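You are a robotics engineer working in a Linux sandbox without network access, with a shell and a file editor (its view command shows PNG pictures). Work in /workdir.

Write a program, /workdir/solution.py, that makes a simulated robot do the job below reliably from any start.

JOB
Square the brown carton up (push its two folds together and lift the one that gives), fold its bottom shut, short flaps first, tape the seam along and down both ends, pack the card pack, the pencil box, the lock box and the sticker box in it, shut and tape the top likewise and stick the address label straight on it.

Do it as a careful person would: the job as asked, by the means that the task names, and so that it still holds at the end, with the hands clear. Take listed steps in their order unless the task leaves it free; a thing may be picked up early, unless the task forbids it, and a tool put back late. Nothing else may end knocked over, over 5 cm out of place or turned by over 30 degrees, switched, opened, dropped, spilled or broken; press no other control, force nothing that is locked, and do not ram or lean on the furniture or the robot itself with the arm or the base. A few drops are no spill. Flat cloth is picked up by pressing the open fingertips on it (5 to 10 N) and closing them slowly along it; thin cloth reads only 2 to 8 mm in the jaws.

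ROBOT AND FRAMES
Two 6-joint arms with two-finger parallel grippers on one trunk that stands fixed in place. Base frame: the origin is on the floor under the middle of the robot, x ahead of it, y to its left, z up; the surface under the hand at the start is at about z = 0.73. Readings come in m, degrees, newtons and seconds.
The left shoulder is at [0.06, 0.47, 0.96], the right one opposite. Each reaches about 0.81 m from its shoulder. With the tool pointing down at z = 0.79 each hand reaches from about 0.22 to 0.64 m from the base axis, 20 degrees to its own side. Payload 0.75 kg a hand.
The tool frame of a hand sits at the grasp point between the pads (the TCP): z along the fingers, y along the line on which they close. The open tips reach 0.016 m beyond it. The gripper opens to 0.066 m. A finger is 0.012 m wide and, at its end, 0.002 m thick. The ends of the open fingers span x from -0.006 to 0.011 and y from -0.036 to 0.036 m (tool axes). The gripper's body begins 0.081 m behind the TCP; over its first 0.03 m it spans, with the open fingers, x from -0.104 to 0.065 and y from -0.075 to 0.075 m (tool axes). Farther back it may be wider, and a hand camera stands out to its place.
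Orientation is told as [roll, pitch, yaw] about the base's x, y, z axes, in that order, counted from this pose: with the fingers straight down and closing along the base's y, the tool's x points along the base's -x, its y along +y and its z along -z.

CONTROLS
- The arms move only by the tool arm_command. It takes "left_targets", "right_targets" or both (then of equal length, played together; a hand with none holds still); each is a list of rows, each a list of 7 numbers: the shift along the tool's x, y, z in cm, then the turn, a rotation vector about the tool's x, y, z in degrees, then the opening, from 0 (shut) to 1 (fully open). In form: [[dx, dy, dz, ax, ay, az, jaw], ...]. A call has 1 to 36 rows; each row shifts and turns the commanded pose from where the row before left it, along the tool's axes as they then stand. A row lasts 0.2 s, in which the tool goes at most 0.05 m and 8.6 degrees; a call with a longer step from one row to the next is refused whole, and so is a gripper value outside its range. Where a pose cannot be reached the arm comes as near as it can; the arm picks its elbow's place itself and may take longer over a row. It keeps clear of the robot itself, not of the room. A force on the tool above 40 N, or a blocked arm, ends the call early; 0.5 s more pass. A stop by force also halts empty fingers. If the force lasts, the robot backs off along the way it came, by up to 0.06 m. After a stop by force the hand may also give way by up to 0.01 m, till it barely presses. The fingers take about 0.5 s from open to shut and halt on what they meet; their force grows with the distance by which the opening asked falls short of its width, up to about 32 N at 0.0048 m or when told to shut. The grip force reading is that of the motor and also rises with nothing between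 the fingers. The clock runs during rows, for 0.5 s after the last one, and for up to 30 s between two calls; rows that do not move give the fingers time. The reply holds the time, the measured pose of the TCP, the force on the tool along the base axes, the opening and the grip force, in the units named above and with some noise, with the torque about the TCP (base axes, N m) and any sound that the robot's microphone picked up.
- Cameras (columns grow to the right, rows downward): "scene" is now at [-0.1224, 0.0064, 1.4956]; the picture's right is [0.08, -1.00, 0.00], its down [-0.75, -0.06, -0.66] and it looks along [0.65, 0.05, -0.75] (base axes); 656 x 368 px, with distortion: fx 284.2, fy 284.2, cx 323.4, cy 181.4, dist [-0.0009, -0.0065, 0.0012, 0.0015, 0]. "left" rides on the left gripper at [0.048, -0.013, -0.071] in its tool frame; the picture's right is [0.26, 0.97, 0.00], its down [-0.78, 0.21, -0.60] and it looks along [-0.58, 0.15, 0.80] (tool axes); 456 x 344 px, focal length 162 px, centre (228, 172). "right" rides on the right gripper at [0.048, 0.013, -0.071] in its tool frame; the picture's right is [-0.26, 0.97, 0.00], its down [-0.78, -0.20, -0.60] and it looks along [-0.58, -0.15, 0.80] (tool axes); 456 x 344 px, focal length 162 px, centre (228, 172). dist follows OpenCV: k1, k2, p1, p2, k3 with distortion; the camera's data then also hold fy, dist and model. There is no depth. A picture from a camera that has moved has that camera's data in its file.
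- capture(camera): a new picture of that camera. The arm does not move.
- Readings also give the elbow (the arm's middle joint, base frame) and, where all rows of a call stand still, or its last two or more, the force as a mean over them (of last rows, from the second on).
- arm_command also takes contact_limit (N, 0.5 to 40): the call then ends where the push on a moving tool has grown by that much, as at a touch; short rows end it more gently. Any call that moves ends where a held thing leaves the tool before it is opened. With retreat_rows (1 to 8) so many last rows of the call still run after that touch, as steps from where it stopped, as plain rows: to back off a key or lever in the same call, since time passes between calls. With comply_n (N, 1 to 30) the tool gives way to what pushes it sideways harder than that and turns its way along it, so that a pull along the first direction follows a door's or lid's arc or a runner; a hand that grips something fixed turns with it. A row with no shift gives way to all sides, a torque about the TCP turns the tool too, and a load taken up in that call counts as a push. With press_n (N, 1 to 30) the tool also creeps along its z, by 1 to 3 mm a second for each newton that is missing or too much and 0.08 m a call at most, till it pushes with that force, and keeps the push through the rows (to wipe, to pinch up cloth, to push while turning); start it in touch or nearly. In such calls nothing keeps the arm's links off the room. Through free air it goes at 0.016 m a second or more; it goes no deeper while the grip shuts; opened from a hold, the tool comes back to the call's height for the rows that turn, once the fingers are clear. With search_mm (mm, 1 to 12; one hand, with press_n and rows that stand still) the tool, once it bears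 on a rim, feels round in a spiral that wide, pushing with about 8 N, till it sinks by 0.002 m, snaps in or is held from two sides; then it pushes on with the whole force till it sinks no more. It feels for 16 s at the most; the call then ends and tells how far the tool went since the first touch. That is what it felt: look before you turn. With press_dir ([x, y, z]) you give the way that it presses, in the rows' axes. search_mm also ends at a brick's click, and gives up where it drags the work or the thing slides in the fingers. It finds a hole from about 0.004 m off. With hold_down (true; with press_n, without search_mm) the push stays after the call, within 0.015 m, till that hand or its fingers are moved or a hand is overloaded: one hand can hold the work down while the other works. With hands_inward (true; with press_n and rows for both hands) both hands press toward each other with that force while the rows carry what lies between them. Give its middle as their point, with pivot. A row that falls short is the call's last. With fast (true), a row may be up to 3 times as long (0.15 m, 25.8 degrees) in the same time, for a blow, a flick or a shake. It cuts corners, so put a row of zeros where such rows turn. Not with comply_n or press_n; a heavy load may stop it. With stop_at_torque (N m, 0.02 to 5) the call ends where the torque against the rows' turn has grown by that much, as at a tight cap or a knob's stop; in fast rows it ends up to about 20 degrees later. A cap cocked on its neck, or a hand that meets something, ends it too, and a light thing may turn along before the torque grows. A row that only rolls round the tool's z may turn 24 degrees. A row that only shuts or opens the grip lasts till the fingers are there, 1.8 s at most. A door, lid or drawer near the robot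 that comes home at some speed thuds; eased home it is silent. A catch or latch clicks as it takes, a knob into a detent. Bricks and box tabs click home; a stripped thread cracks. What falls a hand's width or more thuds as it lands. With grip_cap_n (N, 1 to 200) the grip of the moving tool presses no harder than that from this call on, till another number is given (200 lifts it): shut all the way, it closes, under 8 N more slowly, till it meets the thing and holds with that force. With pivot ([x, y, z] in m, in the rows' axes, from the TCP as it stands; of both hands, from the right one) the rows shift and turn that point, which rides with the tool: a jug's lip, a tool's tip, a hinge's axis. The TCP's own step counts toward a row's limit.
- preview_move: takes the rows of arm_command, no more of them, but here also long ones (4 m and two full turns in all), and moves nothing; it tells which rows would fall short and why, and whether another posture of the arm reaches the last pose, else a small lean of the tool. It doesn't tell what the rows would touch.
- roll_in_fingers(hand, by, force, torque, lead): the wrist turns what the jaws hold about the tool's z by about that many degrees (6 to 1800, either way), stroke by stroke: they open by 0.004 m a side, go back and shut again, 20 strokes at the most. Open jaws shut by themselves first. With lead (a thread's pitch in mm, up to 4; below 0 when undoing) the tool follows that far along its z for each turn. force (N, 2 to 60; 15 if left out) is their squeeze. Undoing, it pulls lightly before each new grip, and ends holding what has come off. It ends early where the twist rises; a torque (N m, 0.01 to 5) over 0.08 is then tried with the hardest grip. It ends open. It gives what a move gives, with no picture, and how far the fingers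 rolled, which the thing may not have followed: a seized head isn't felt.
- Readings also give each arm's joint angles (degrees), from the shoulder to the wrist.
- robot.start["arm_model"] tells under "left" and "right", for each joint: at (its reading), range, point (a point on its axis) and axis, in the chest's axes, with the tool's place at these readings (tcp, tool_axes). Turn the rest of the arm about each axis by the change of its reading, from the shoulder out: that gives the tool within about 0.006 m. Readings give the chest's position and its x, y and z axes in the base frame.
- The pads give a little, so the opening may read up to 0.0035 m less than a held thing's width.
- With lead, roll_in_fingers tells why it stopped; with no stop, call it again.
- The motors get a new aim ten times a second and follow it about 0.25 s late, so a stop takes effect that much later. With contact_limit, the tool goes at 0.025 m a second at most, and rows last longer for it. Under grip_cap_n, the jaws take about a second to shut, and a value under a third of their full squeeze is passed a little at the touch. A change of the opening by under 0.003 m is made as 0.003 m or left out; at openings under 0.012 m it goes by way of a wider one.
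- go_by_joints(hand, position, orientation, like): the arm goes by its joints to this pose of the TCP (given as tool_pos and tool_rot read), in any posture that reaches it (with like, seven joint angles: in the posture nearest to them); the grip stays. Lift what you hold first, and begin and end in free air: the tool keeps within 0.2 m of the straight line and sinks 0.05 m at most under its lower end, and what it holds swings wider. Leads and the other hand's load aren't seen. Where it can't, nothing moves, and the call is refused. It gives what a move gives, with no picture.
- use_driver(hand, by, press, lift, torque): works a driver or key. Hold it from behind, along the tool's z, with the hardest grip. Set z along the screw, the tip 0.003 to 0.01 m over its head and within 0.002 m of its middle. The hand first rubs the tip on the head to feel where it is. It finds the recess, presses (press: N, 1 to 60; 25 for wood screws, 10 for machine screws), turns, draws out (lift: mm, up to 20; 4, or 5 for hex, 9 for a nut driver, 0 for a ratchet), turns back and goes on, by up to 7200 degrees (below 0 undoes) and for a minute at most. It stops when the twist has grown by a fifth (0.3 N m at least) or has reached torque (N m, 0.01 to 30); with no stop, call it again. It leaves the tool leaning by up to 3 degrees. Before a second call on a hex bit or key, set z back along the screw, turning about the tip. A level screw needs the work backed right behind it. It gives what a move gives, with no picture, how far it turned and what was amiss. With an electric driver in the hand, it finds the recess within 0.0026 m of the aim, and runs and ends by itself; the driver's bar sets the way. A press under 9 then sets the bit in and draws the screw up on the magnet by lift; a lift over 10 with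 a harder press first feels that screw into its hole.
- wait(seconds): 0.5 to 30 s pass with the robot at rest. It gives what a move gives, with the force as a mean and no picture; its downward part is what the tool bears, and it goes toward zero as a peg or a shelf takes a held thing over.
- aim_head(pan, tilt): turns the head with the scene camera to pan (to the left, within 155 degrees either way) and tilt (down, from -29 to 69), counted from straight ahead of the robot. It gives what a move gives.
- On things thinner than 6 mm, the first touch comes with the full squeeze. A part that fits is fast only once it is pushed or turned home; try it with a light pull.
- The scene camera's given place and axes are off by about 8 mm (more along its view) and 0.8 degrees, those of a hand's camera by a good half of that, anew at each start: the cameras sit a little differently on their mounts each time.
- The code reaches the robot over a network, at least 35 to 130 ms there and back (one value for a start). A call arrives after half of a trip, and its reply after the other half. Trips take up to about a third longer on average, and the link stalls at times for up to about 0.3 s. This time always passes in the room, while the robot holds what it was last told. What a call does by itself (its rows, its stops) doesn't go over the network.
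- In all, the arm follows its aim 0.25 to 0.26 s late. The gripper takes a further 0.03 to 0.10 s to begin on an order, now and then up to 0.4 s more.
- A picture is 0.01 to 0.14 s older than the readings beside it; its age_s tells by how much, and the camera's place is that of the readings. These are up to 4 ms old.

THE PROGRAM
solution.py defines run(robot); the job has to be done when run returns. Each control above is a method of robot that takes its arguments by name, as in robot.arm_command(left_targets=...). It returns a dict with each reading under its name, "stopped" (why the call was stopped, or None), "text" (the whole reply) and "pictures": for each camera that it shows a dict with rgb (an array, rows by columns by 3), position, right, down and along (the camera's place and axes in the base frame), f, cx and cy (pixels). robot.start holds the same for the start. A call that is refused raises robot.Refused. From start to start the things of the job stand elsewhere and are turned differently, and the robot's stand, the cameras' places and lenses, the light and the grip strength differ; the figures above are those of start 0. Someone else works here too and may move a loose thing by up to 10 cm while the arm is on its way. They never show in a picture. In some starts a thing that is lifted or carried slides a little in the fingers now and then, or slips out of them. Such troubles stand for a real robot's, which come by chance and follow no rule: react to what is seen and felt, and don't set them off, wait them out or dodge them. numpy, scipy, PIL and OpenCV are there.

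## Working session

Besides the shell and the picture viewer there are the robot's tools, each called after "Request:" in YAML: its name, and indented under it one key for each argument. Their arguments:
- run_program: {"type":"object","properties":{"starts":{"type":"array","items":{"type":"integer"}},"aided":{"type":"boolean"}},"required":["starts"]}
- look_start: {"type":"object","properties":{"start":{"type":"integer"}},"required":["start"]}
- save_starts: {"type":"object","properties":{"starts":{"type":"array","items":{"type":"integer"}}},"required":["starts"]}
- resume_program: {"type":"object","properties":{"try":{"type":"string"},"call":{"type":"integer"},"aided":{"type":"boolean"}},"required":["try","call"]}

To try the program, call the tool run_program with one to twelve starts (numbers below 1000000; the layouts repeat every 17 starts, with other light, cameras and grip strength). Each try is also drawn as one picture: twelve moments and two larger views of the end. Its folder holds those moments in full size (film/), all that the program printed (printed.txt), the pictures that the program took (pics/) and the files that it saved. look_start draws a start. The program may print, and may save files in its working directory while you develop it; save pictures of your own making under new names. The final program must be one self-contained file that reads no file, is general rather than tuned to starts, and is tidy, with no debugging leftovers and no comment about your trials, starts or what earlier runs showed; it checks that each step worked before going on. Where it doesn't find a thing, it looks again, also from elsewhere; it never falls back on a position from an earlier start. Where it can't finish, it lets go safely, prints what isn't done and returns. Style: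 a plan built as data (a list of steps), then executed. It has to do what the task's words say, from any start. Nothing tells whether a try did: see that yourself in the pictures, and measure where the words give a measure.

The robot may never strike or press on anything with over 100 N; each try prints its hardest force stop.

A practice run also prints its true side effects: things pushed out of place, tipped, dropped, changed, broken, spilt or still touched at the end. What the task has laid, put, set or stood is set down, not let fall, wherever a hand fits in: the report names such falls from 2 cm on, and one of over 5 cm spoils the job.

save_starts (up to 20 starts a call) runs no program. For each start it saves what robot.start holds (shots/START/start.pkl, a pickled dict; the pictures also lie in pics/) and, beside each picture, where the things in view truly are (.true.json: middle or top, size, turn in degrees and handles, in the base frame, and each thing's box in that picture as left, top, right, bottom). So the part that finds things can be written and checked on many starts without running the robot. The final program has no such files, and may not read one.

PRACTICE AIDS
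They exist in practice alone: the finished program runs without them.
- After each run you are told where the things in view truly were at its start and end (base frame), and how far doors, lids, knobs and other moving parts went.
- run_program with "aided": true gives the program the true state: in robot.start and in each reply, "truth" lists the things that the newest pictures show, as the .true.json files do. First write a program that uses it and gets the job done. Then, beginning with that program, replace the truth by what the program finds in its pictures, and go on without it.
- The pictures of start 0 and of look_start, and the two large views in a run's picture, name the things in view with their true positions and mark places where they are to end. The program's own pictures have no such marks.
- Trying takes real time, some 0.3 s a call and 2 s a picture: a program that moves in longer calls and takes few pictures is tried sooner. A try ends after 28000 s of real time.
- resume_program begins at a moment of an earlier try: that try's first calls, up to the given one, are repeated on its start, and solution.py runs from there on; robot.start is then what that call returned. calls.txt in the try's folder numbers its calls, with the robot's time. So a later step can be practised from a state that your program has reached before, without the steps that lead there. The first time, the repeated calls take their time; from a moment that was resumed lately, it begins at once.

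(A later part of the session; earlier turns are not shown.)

View /workdir/v/a.png

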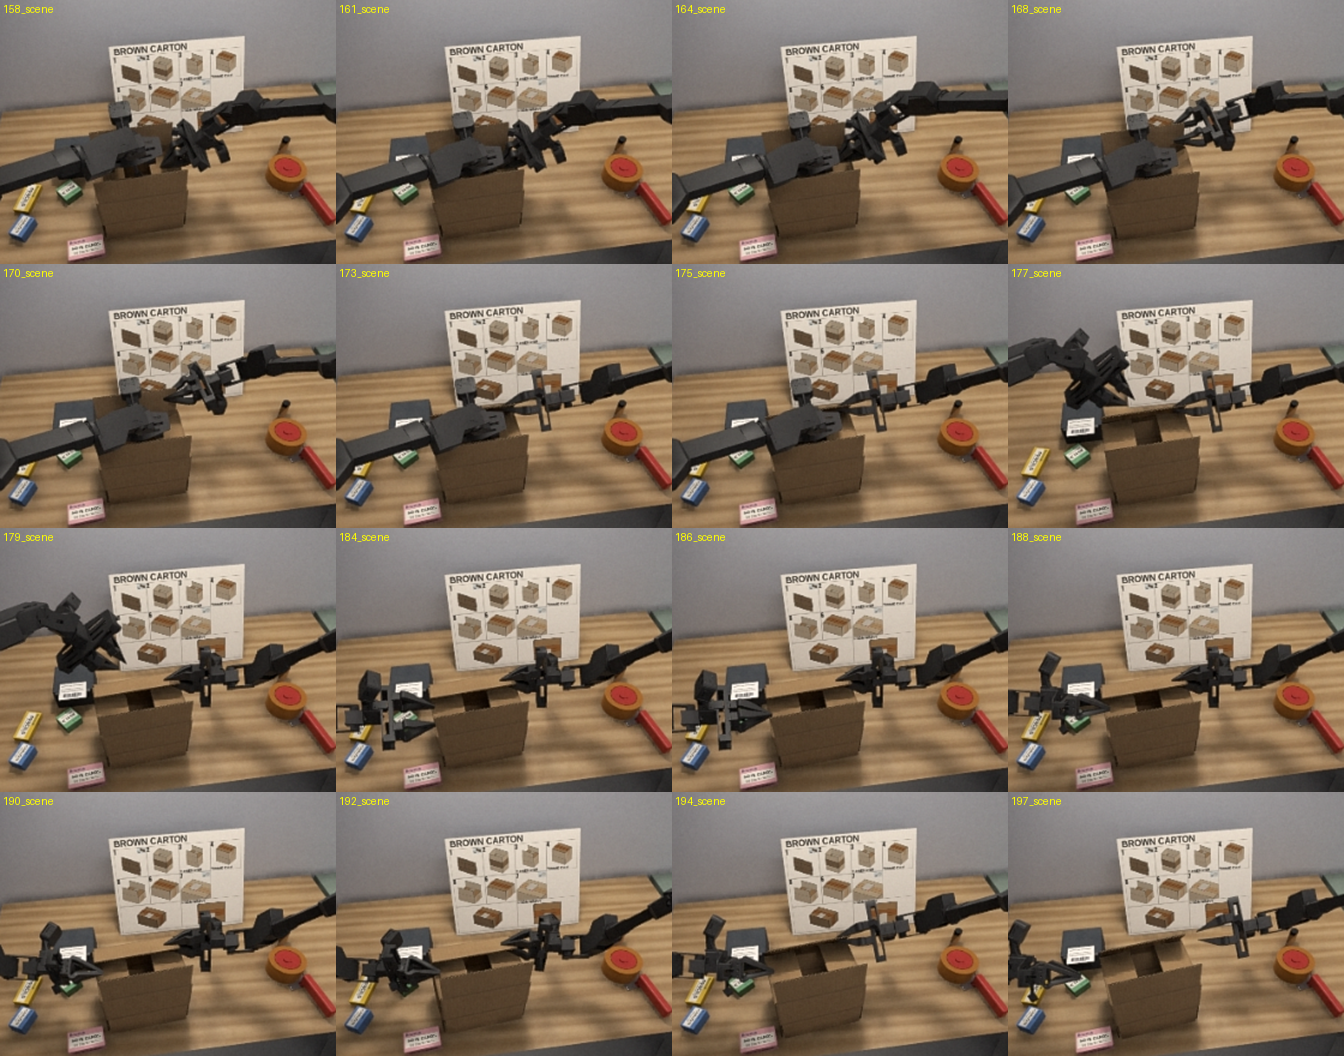

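```bash
cd /workdir; ls; ls dev; cat mk.sh rs.sh last.sh; wc -l dev/*.py
```

```text
__pycache__
dev
last.sh
mk.sh
pics
rs.sh
runs
shots
show.py
solution.py
start0
tools_m.py
v
an_cam.py
an_fric.py
an_kp.py
an_tab.py
base.py
dump.py
e1.py
e10.py
e11.py
e12.py
e13.py
e14.py
e15.py
e16.py
e17.py
e18.py
e19.py
e2.py
e20.py
e21.py
e22.py
e23.py
e24.py
e25.py
e3.py
e4.py
e5.py
e6.py
e7.py
e8.py
e9.py
fake.py
kin.py
layouts.py
lib0.py
lib1.py
mot.py
vis0.py
#!/bin/bash
cd /workdir; cat dev/lib1.py dev/kin.py dev/mot.py "$@" > solution.py; python3 -m py_compile solution.py
#!/bin/bash
# rs.sh RUN CALL files... : build solution.py with the Bot state of that call
cd /workdir; r=$1; c=$2; shift 2; ./mk.sh "$@"
python3 - <<PY
import pickle,base64,glob
m=pickle.load(open(glob.glob('runs/$r*')[0]+'/marks.pkl','rb'))[$c]
open('solution.py','a').write('\nINIT=%r\n'%base64.b64encode(m).decode())
PY
#!/bin/bash
d=$(ls -d /workdir/runs/* | sort -t/ -k4 -n | tail -1); cat $d/printed.txt | sed 's/ M \[[^]]*\]//; s/ tNone//; s/  */ /g; s/\[ /[/g; s/ \]/]/g' | cut -c1-${1:-200}
   32 dev/an_cam.py
   13 dev/an_fric.py
   25 dev/an_kp.py
   15 dev/an_tab.py
   12 dev/base.py
    8 dev/dump.py
   21 dev/e1.py
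   31 dev/e10.py
   26 dev/e11.py
   26 dev/e12.py
   38 dev/e13.py
   22 dev/e14.py
   18 dev/e15.py
   28 dev/e16.py
   12 dev/e17.py
   14 dev/e18.py
   15 dev/e19.py
   23 dev/e2.py
   21 dev/e20.py
   16 dev/e21.py
   21 dev/e22.py
   19 dev/e23.py
   22 dev/e24.py
   27 dev/e25.py
   17 dev/e3.py
   18 dev/e4.py
   11 dev/e5.py
   32 dev/e6.py
   32 dev/e7.py
    5 dev/e8.py
    9 dev/e9.py
   23 dev/fake.py
   38 dev/kin.py
   29 dev/layouts.py
   14 dev/lib0.py
   26 dev/lib1.py
  157 dev/mot.py
   22 dev/vis0.py
  938 total
```

```bash
cd /workdir; cat dev/lib1.py dev/kin.py dev/mot.py dev/base.py
```

```text
import numpy as np, cv2, json, pickle, time
from scipy.spatial.transform import Rotation as Rot
R0=np.diag([-1.,1.,-1.])
def rpy(r,p,y): return Rot.from_euler('xyz',[r,p,y],degrees=True).as_matrix()@R0
def torpy(R): return Rot.from_matrix(R@R0).as_euler('xyz',degrees=True)
def pose(r,h): return np.array(r[h+'_tool_pos']), rpy(*r[h+'_tool_rot'])
def seg(p0,Ra,p1,Rb,jaw,step=0.04,ang=8.0,n=None):
    rv=Rot.from_matrix(Ra.T@Rb).as_rotvec()
    n=n or max(1,int(np.ceil(max(np.linalg.norm(p1-p0)/step,np.degrees(np.linalg.norm(rv))/ang))))
    rows=[];R=Ra
    for i in range(n):
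        d=R.T@(p1-p0)/n
        rows.append([*(d*100),*(np.degrees(rv)/n),jaw]); R=R@Rot.from_rotvec(rv/n).as_matrix()
    return [[float(x) for x in r] for r in rows]
class Log:
    def __init__(s,robot):
        s.robot=robot; s.items=[('start',{},s.strip(robot.start))]; s.Refused=robot.Refused; s.start=robot.start; s.t0=time.time()
    def strip(s,r):
        r=dict(r); r['pictures']={c:{k:v for k,v in p.items() if k!='rgb'} for c,p in r.get('pictures',{}).items()}
        return r
    def __getattr__(s,n):
        def f(**k):
            r=getattr(s.robot,n)(**k); s.items.append((n,k,s.strip(r))); return r
        return f
    def save(s):
        pickle.dump(s.items,open('log.pkl','wb'))
SIDE={'left':-1.0,'right':1.0}
UPPER,FORE,HAND,BEND=0.3059,0.3,0.1997,11.31
LIM=np.array([[-175,175],[-104,70],[2,158],[-175,175],[-105,126],[-175,175]],float)
def Rx(a): a=np.radians(a);c,s=np.cos(a),np.sin(a); return np.array([[1,0,0],[0,c,-s],[0,s,c]])
def Ry(a): a=np.radians(a);c,s=np.cos(a),np.sin(a); return np.array([[c,0,s],[0,1,0],[-s,0,c]])
def Rz(a): a=np.radians(a);c,s=np.cos(a),np.sin(a); return np.array([[c,-s,0],[s,c,0],[0,0,1]])
def shoulder(h): return np.array([0.06,-0.47*SIDE[h],0.96])
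def joints(r,h): return np.delete(np.array(r[h+'_joint angles'],float),2)
def chain(h,q):
    s=SIDE[h]; W=Rz(s*q[0]); p0=shoulder(h)
    el=p0+UPPER*(W@Ry(q[1]+BEND))[:,2]; F=W@Ry(q[1]+q[2]); wr=el+FORE*F[:,2]
    G=F@Rz(s*q[3])@Ry(q[4]); R=G@Rz(s*q[5])
    axes=np.array([[0,0,s],W[:,1],W[:,1],s*F[:,2],G[:,1],s*R[:,2]])
    return wr+HAND*R[:,2],R,np.array([p0,p0,el,wr,wr,wr]),axes
def fk(h,q): return chain(h,q)[:2]
def jac(h,q):
    p,R,pts,ax=chain(h,q)
    return np.vstack([np.cross(ax,p-pts).T,ax.T])
def wrap(a): return (np.asarray(a)+180.)%360.-180.
def ik(h,p,R,near=None):
    """returns joints (or None) and margin to limits in degrees"""
    s=SIDE[h]; w=p-HAND*R[:,2]-shoulder(h); d=np.linalg.norm(w)
    c=(d*d-UPPER**2-FORE**2)/(2*UPPER*FORE)
    if c>1: return None,-(d-UPPER-FORE)*500-5
    e=np.degrees(np.arccos(c)); q1=np.degrees(np.arctan2(w[1],w[0]))
    a=np.degrees(np.arctan2(np.hypot(w[0],w[1]),w[2])-np.arctan2(FORE*np.sin(np.radians(e)),UPPER+FORE*c))
    q2,q3=a-BEND,e+BEND
    M=(Rz(q1)@Ry(q2+q3)).T@R
    q5=np.degrees(np.arccos(np.clip(M[2,2],-1,1))); q4=np.degrees(np.arctan2(M[1,2],M[0,2])); q6=np.degrees(np.arctan2(M[2,1],-M[2,0]))
    sols=[np.array([s*q1,q2,q3,s*q4,q5,s*q6]),np.array([s*q1,q2,q3,s*wrap(q4+180),-q5,s*wrap(q6+180)])]
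    if near is None: q=sols[0]
    else:
        for q in sols: q[[3,5]]=near[[3,5]]+wrap(q[[3,5]]-near[[3,5]])
        q=min(sols,key=lambda q:np.abs(q-near).sum())
    return q,min((q-LIM[:,0]).min(),(LIM[:,1]-q).min(),e-10)
HULL=np.array([[x,y,z] for x,ys,zs in((.065,(-.03,.03),(-.055,-.09)),(-.104,(-.025,.025),(-.089,-.12)),(.02,(-.075,.075),(-.081,-.111)),(-.02,(-.075,.075),(-.081,-.111)),(.035,(-.035,.035),(-.14,-.2)),(-.035,(-.035,.035),(-.14,-.2))) for y in ys for z in zs])
def plate(M):
    P=HULL@M[:3,:3].T+M[:3,3]; return np.maximum(P[:,0]-.185,P[:,2]-.86).min()
np.set_printoptions(precision=3,suppress=True,linewidth=190)
X,Y,Z=np.eye(3)
def unit(v): v=np.asarray(v,float); return v/np.linalg.norm(v)
def rotv(R): return Rot.from_matrix(R).as_rotvec(degrees=True)
def rotm(v): return Rot.from_rotvec(v,degrees=True).as_matrix()
def T(p=(0,0,0),R=np.eye(3)):
    M=np.eye(4); M[:3,:3]=R; M[:3,3]=p; return M
def inv(M): return T(-M[:3,:3].T@M[:3,3],M[:3,:3].T)
def app(M,p): return np.asarray(p,float)@M[:3,:3].T+M[:3,3]
def aim(z,y):
    z=unit(z); x=unit(np.cross(y,z)); return np.array([x,np.cross(z,x),z]).T
def mix(A,B,f): return T(A[:3,3]+(B[:3,3]-A[:3,3])*f,A[:3,:3]@rotm(rotv(A[:3,:3].T@B[:3,:3])*f))
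def dist(A,B): return np.linalg.norm(A[:3,3]-B[:3,3]),np.linalg.norm(rotv(A[:3,:3].T@B[:3,:3]))
def sh(M,d): return T(M[:3,3]+np.asarray(d,float),M[:3,:3])
class Unreachable(Exception): pass
class Bot:
    def __init__(s,robot):
        s.robot=robot; s.marks={}; s.mem={}; s.r=robot.start; s.truth={}; s.note(robot.start)
        s.cmd={h:s.at(h) for h in SIDE}; s.jaw={h:min(1,s.r[h+'_finger_gap']/0.0659) for h in SIDE}; s.verbose=True; s.n=0
    def note(s,r):
        if 'truth' in r:
            s.fresh={t['name']:t for t in r['truth']}; s.truth.update(s.fresh)
    def call(s,name,**k):
        r=getattr(s.robot,name)(**k); s.note(r); s.n+=1
        if 't' in r: s.r=r
        s.mark()
        for l in r['text'].split('\n'):
            if ':' not in l and l!='taken' or 'sound' in l or 'micro' in l or 'heard' in l: print('   !',l)
        return r
    def mark(s): s.marks[s.n]=pickle.dumps({k:v for k,v in s.__dict__.items() if k in('cmd','jaw','truth','fresh','n','mem')})
    def at(s,h): return T(*pose(s.r,h))
    def q(s,h): return joints(s.r,h)
    def force(s,h): return np.array(s.r[h+'_ft_force'])
    def gap(s,h): return s.r[h+'_finger_gap']
    def pic(s,c): return s.call('capture',camera=c)['pictures'][c]
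    def play(s,paths,jaws=None,check=True,tag='',**opt):
        """paths: hand -> list of poses, one per row"""
        n=max(len(p) for p in paths.values()); jaws=jaws or {}
        paths={h:list(p)+[p[-1]]*(n-len(p)) for h,p in paths.items()}
        if check:
            for h,p in paths.items():
                q=s.q(h)
                for i,M in enumerate(p):
                    q2,m=ik(h,M[:3,3],M[:3,:3],q)
                    if m<0: raise Unreachable(f'{h} {tag} row {i}/{n} {M[:3,3]} {q2} {m:.1f}')
                    q=q2
        for a in range(0,n,36):
            args={};before=dict(s.cmd)
            for h,p in paths.items():
                rows=[];M=s.cmd[h]; J=jaws.get(h,s.jaw[h]); J=[J]*n if np.isscalar(J) else list(J)+[J[-1]]*(n-len(J))
                for N,j in zip(p[a:a+36],J[a:a+36]):
                    D=inv(M)@N; rows.append([float(v) for v in (*D[:3,3]*100,*rotv(D[:3,:3]),j)]); M=N
                args[h+'_targets']=rows; s.cmd[h]=M; s.jaw[h]=rows[-1][6]
            r=s.call('arm_command',**args,**opt)
            for k in r:
                if 'out of reach' in k: h=k.split()[0]; print('   SHORT',h,r[k]); s.cmd[h]=s.at(h)
            if r['stopped']:
                if 'as was asked' not in r['stopped']: print('   STOP',r['stopped'][:90])
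                for h,p in paths.items():
                    if 'now the measured' in r['stopped']: s.cmd[h]=s.at(h); continue
                    c=[before[h]]+p[a:a+36]; c=[mix(A,B,f) for A,B in zip(c,c[1:]) for f in np.linspace(0,1,11)]
                    s.cmd[h]=min(c,key=lambda M:np.dot(dist(M,s.at(h)),(1,0.002)))
                if 'held thing left' in r['stopped'] and not opt.get('contact_limit'):
                    k=a+int(r['stopped'].split('row ')[1].split()[0].strip(':'))-1
                    rest={h:s.dense(h,[p[k]])+p[k+1:] for h,p in paths.items()}
                    return s.play(rest,{h:j if np.isscalar(j) else j[-1] for h,j in jaws.items()},check,tag,**opt)
                break
        s.mark()
        if s.verbose:
            for h in paths:
                f=lambda v:','.join(f'{x:.0f}' for x in v)
                print(f"#{s.n} {s.r['t']:.0f}s {tag} {h[0]} at {f(s.at(h)[:3,3]*1000)} err {f((s.at(h)-s.cmd[h])[:3,3]*1000)} F {f(s.force(h))} gap {s.gap(h)*1000:.1f} q {f(s.q(h))}")
        return not r['stopped']
    def dense(s,h,way,step=0.04,turn=8.):
        out=[];M=s.cmd[h]
        for N in way:
            d,a=dist(M,N); n=max(1,int(np.ceil(max(d/step,a/turn)-1e-6))); out+=[mix(M,N,(i+1)/n) for i in range(n)]; M=N
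        return out
    def move(s,h,*way,step=0.04,turn=8.,jaw=None,hold=0,**opt):
        p=s.dense(h,way,step,turn); return s.play({h:p+[p[-1]]*hold},None if jaw is None else {h:jaw},**opt)
    def move2(s,L,R,step=0.04,turn=8.,jaws=None,hold=0,**opt):
        out={'left':[],'right':[]}; A,B=s.cmd['left'],s.cmd['right']
        for A2,B2 in zip(L,R):
            n=max(1,int(np.ceil(max(*np.divide(dist(A,A2),(step,turn)),*np.divide(dist(B,B2),(step,turn)))-1e-6)))
            out['left']+=[mix(A,A2,(i+1)/n) for i in range(n)]; out['right']+=[mix(B,B2,(i+1)/n) for i in range(n)]; A,B=A2,B2
        return s.play({h:p+[p[-1]]*hold for h,p in out.items()},jaws,**opt)
    def jpath(s,h,M,like=None,step=0.04,turn=8.):
        q0=ik(h,s.cmd[h][:3,3],s.cmd[h][:3,:3],s.q(h))[0]; q1,m=ik(h,M[:3,3],M[:3,:3],like)
        if m<0: raise Unreachable(f'{h} {M[:3,3]} {q1} {m:.1f}')
        if q0 is None: q0=s.q(h)
        n=1
        while True:
            P=[T(*fk(h,q0+(q1-q0)*i/n)) for i in range(n+1)]
            if all(d<=step and a<=turn for d,a in(dist(A,B) for A,B in zip([s.cmd[h]]+P[1:],P[1:]))) and np.abs(q1-q0).max()/n<=10: return P[1:]
            n+=1
    def swing(s,h,M,like=None,jaw=None,step=0.04,turn=8.,**opt):
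        return s.play({h:s.jpath(h,M,like,step,turn)},None if jaw is None else {h:jaw},check=False,**opt)
    def grip(s,h,j,rows=3,**opt): return s.play({h:[s.cmd[h]]*rows},{h:j},check=False,**opt)
    def state(s,tag=''):
        o=[]
        for n,t in s.fresh.items():
            if 'now' in t:
                if 'flap' in n and abs(t['now'])<1.5 or 'back wall' in n and 'brown carton left wall' in s.fresh or 'right wall' in n and 'brown carton left wall' in s.fresh: continue
                o.append(''.join(w[0] for w in n.split()[2:]).upper()+f"={t['now']:.0f}")
            elif n in('brown carton','brown carton inside') or ('tape' in n and (n!='red tape gun' or t.get('tilt'))): o.append(f"{n.split()[-1]}{t.get('centre',t.get('top'))} y{t.get('yaw')} t{t.get('tilt','')}")
        print('   TRUE',tag,' '.join(sorted(o)))
def look_from(h,eye,target,up=Z):
    """tool pose that puts the hand camera at eye, looking at target a little below the fingertips"""
    s=SIDE[h]; a=unit(np.subtract(target,eye)); r=unit(np.cross(up,a)); C=np.array([r,np.cross(a,r),a]).T
    Ct=np.array([unit([-.26*s,.97,0]),unit([-.78,-.2*s,-.6]),unit([-.58,-.15*s,.8])]).T; u,_,v=np.linalg.svd(Ct); Ct=u@v
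    R=C@Rx(-14)@Ct.T
    return T(np.array(eye)-R@[.048,.013*s,-.071],R)
def run(robot):
    robot=Log(robot); b=Bot(robot); robot.bot=b
    if 'INIT' in globals():
        import base64; b.__dict__.update(pickle.loads(base64.b64decode(INIT)))
    try: body(b)
    except Exception:
        import traceback; traceback.print_exc(file=__import__('sys').stdout)
    finally: robot.save(); pickle.dump(b.marks,open('marks.pkl','wb')); print('real',round(time.time()-robot.t0),' '*1800)
def true_gun(b,guess):
    from scipy.optimize import least_squares
    g=b.fresh['red tape gun']; d=np.subtract(g['handles'][0],g['centre'])
    def res(v):
        R=rotm(v)@guess
        return np.r_[(R@[-.0937,-.017,0]-d)*1000,wrap(np.degrees(np.arctan2(R[1,0],R[0,0]))-g['yaw'])*np.hypot(R[0,0],R[1,0])*2,(np.degrees(np.arccos(R[2,2]))-g['tilt'])*2,v*.01]
    r=least_squares(res,np.zeros(3)); return T(g['centre'],rotm(r.x)@guess)
def flat_frame(b):
    w=b.truth['brown carton left wall']; c=b.truth['brown carton inside']; R=Rz(c['yaw']+90)
    return T(np.array([*c['top'][:2],0.73])+R@[0.04,0,0],R)
def tip(p,R,off=(0,0,.016)): return T(np.asarray(p,float)-R@off,R)
def snap(b,*cams):
    for c in cams or ['scene']: b.pic(c)
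    b.state()

def touch(b,h,d,limit=6,step=.003,tag='touch'):
    hit=not b.move(h,sh(b.cmd[h],d),step=step,contact_limit=limit,tag=tag)
    return hit
def carton(b):
    """frame at the front wall's middle: x to the top flaps, y to the left wall"""
    c=b.truth['brown carton inside']; R=Rz(c['yaw']+90); return T(np.array([*c['top'][:2],0.73])+R@[0.04,0,0],R)

def wall(b):
    for n in('left wall','right wall'):
        if 'brown carton '+n in b.fresh: return b.fresh['brown carton '+n]['now']
    return 180-b.fresh['brown carton back wall']['now']
def tube(b):
    """front wall frame of the lying tube, from the truth"""
    c=b.fresh.get('brown carton')
    return T([*c['centre'][:2],.73],Rz(c['yaw']+90)) if c else carton(b)
def stand(b):
    """frame of a standing carton from the truth: origin on the table under its middle, y along the seam, z up"""
    f=b.truth; g=lambda n:np.array(f['brown carton '+n]['centre'])
    l,r=g('left wall'),g('right wall'); y=unit((l-r)*[1,1,0])
    return T([*(l+r)[:2]/2,.73],np.array([np.cross(y,Z),y,Z]).T)
def other(q): return np.array([*q[:3],wrap(q[3]+180),-q[4],wrap(q[5]+180)])
def solve(h,M,near=None): return ik(h,M[:3,3],M[:3,:3],near)[0]
exec(open('/workdir/dev/lib1.py').read()+open('/workdir/dev/kin.py').read()+open('/workdir/dev/mot.py').read())
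def trace(h,P,alt=False,show=4,tag=''):
    q=solve(h,P[0])
    if q is None: print(tag,h,'start unreachable',ik(h,P[0][:3,3],P[0][:3,:3])[1]); return -99
    if alt: q=other(q)
    ms=[];qs=[];jump=0
    for M in P:
        q2,m=ik(h,M[:3,3],M[:3,:3],q); ms.append(m)
        if q2 is not None: jump=max(jump,np.abs(q2-q).max()); q=q2
        qs.append(q2)
    if show: print(tag,h[0],'alt' if alt else '   ',f'min {min(ms):.0f}@{int(np.argmin(ms))} jump {jump:.0f} plate {min(map(plate,P))*1000:.0f} low {min(app(M,HULL)[:,2].min() for M in P)*1000-730:.0f} |',' | '.join('none' if qs[i] is None else ','.join(f'{v:.0f}' for v in qs[i]) for i in np.linspace(0,len(P)-1,show).astype(int)))
    return min(ms)
```

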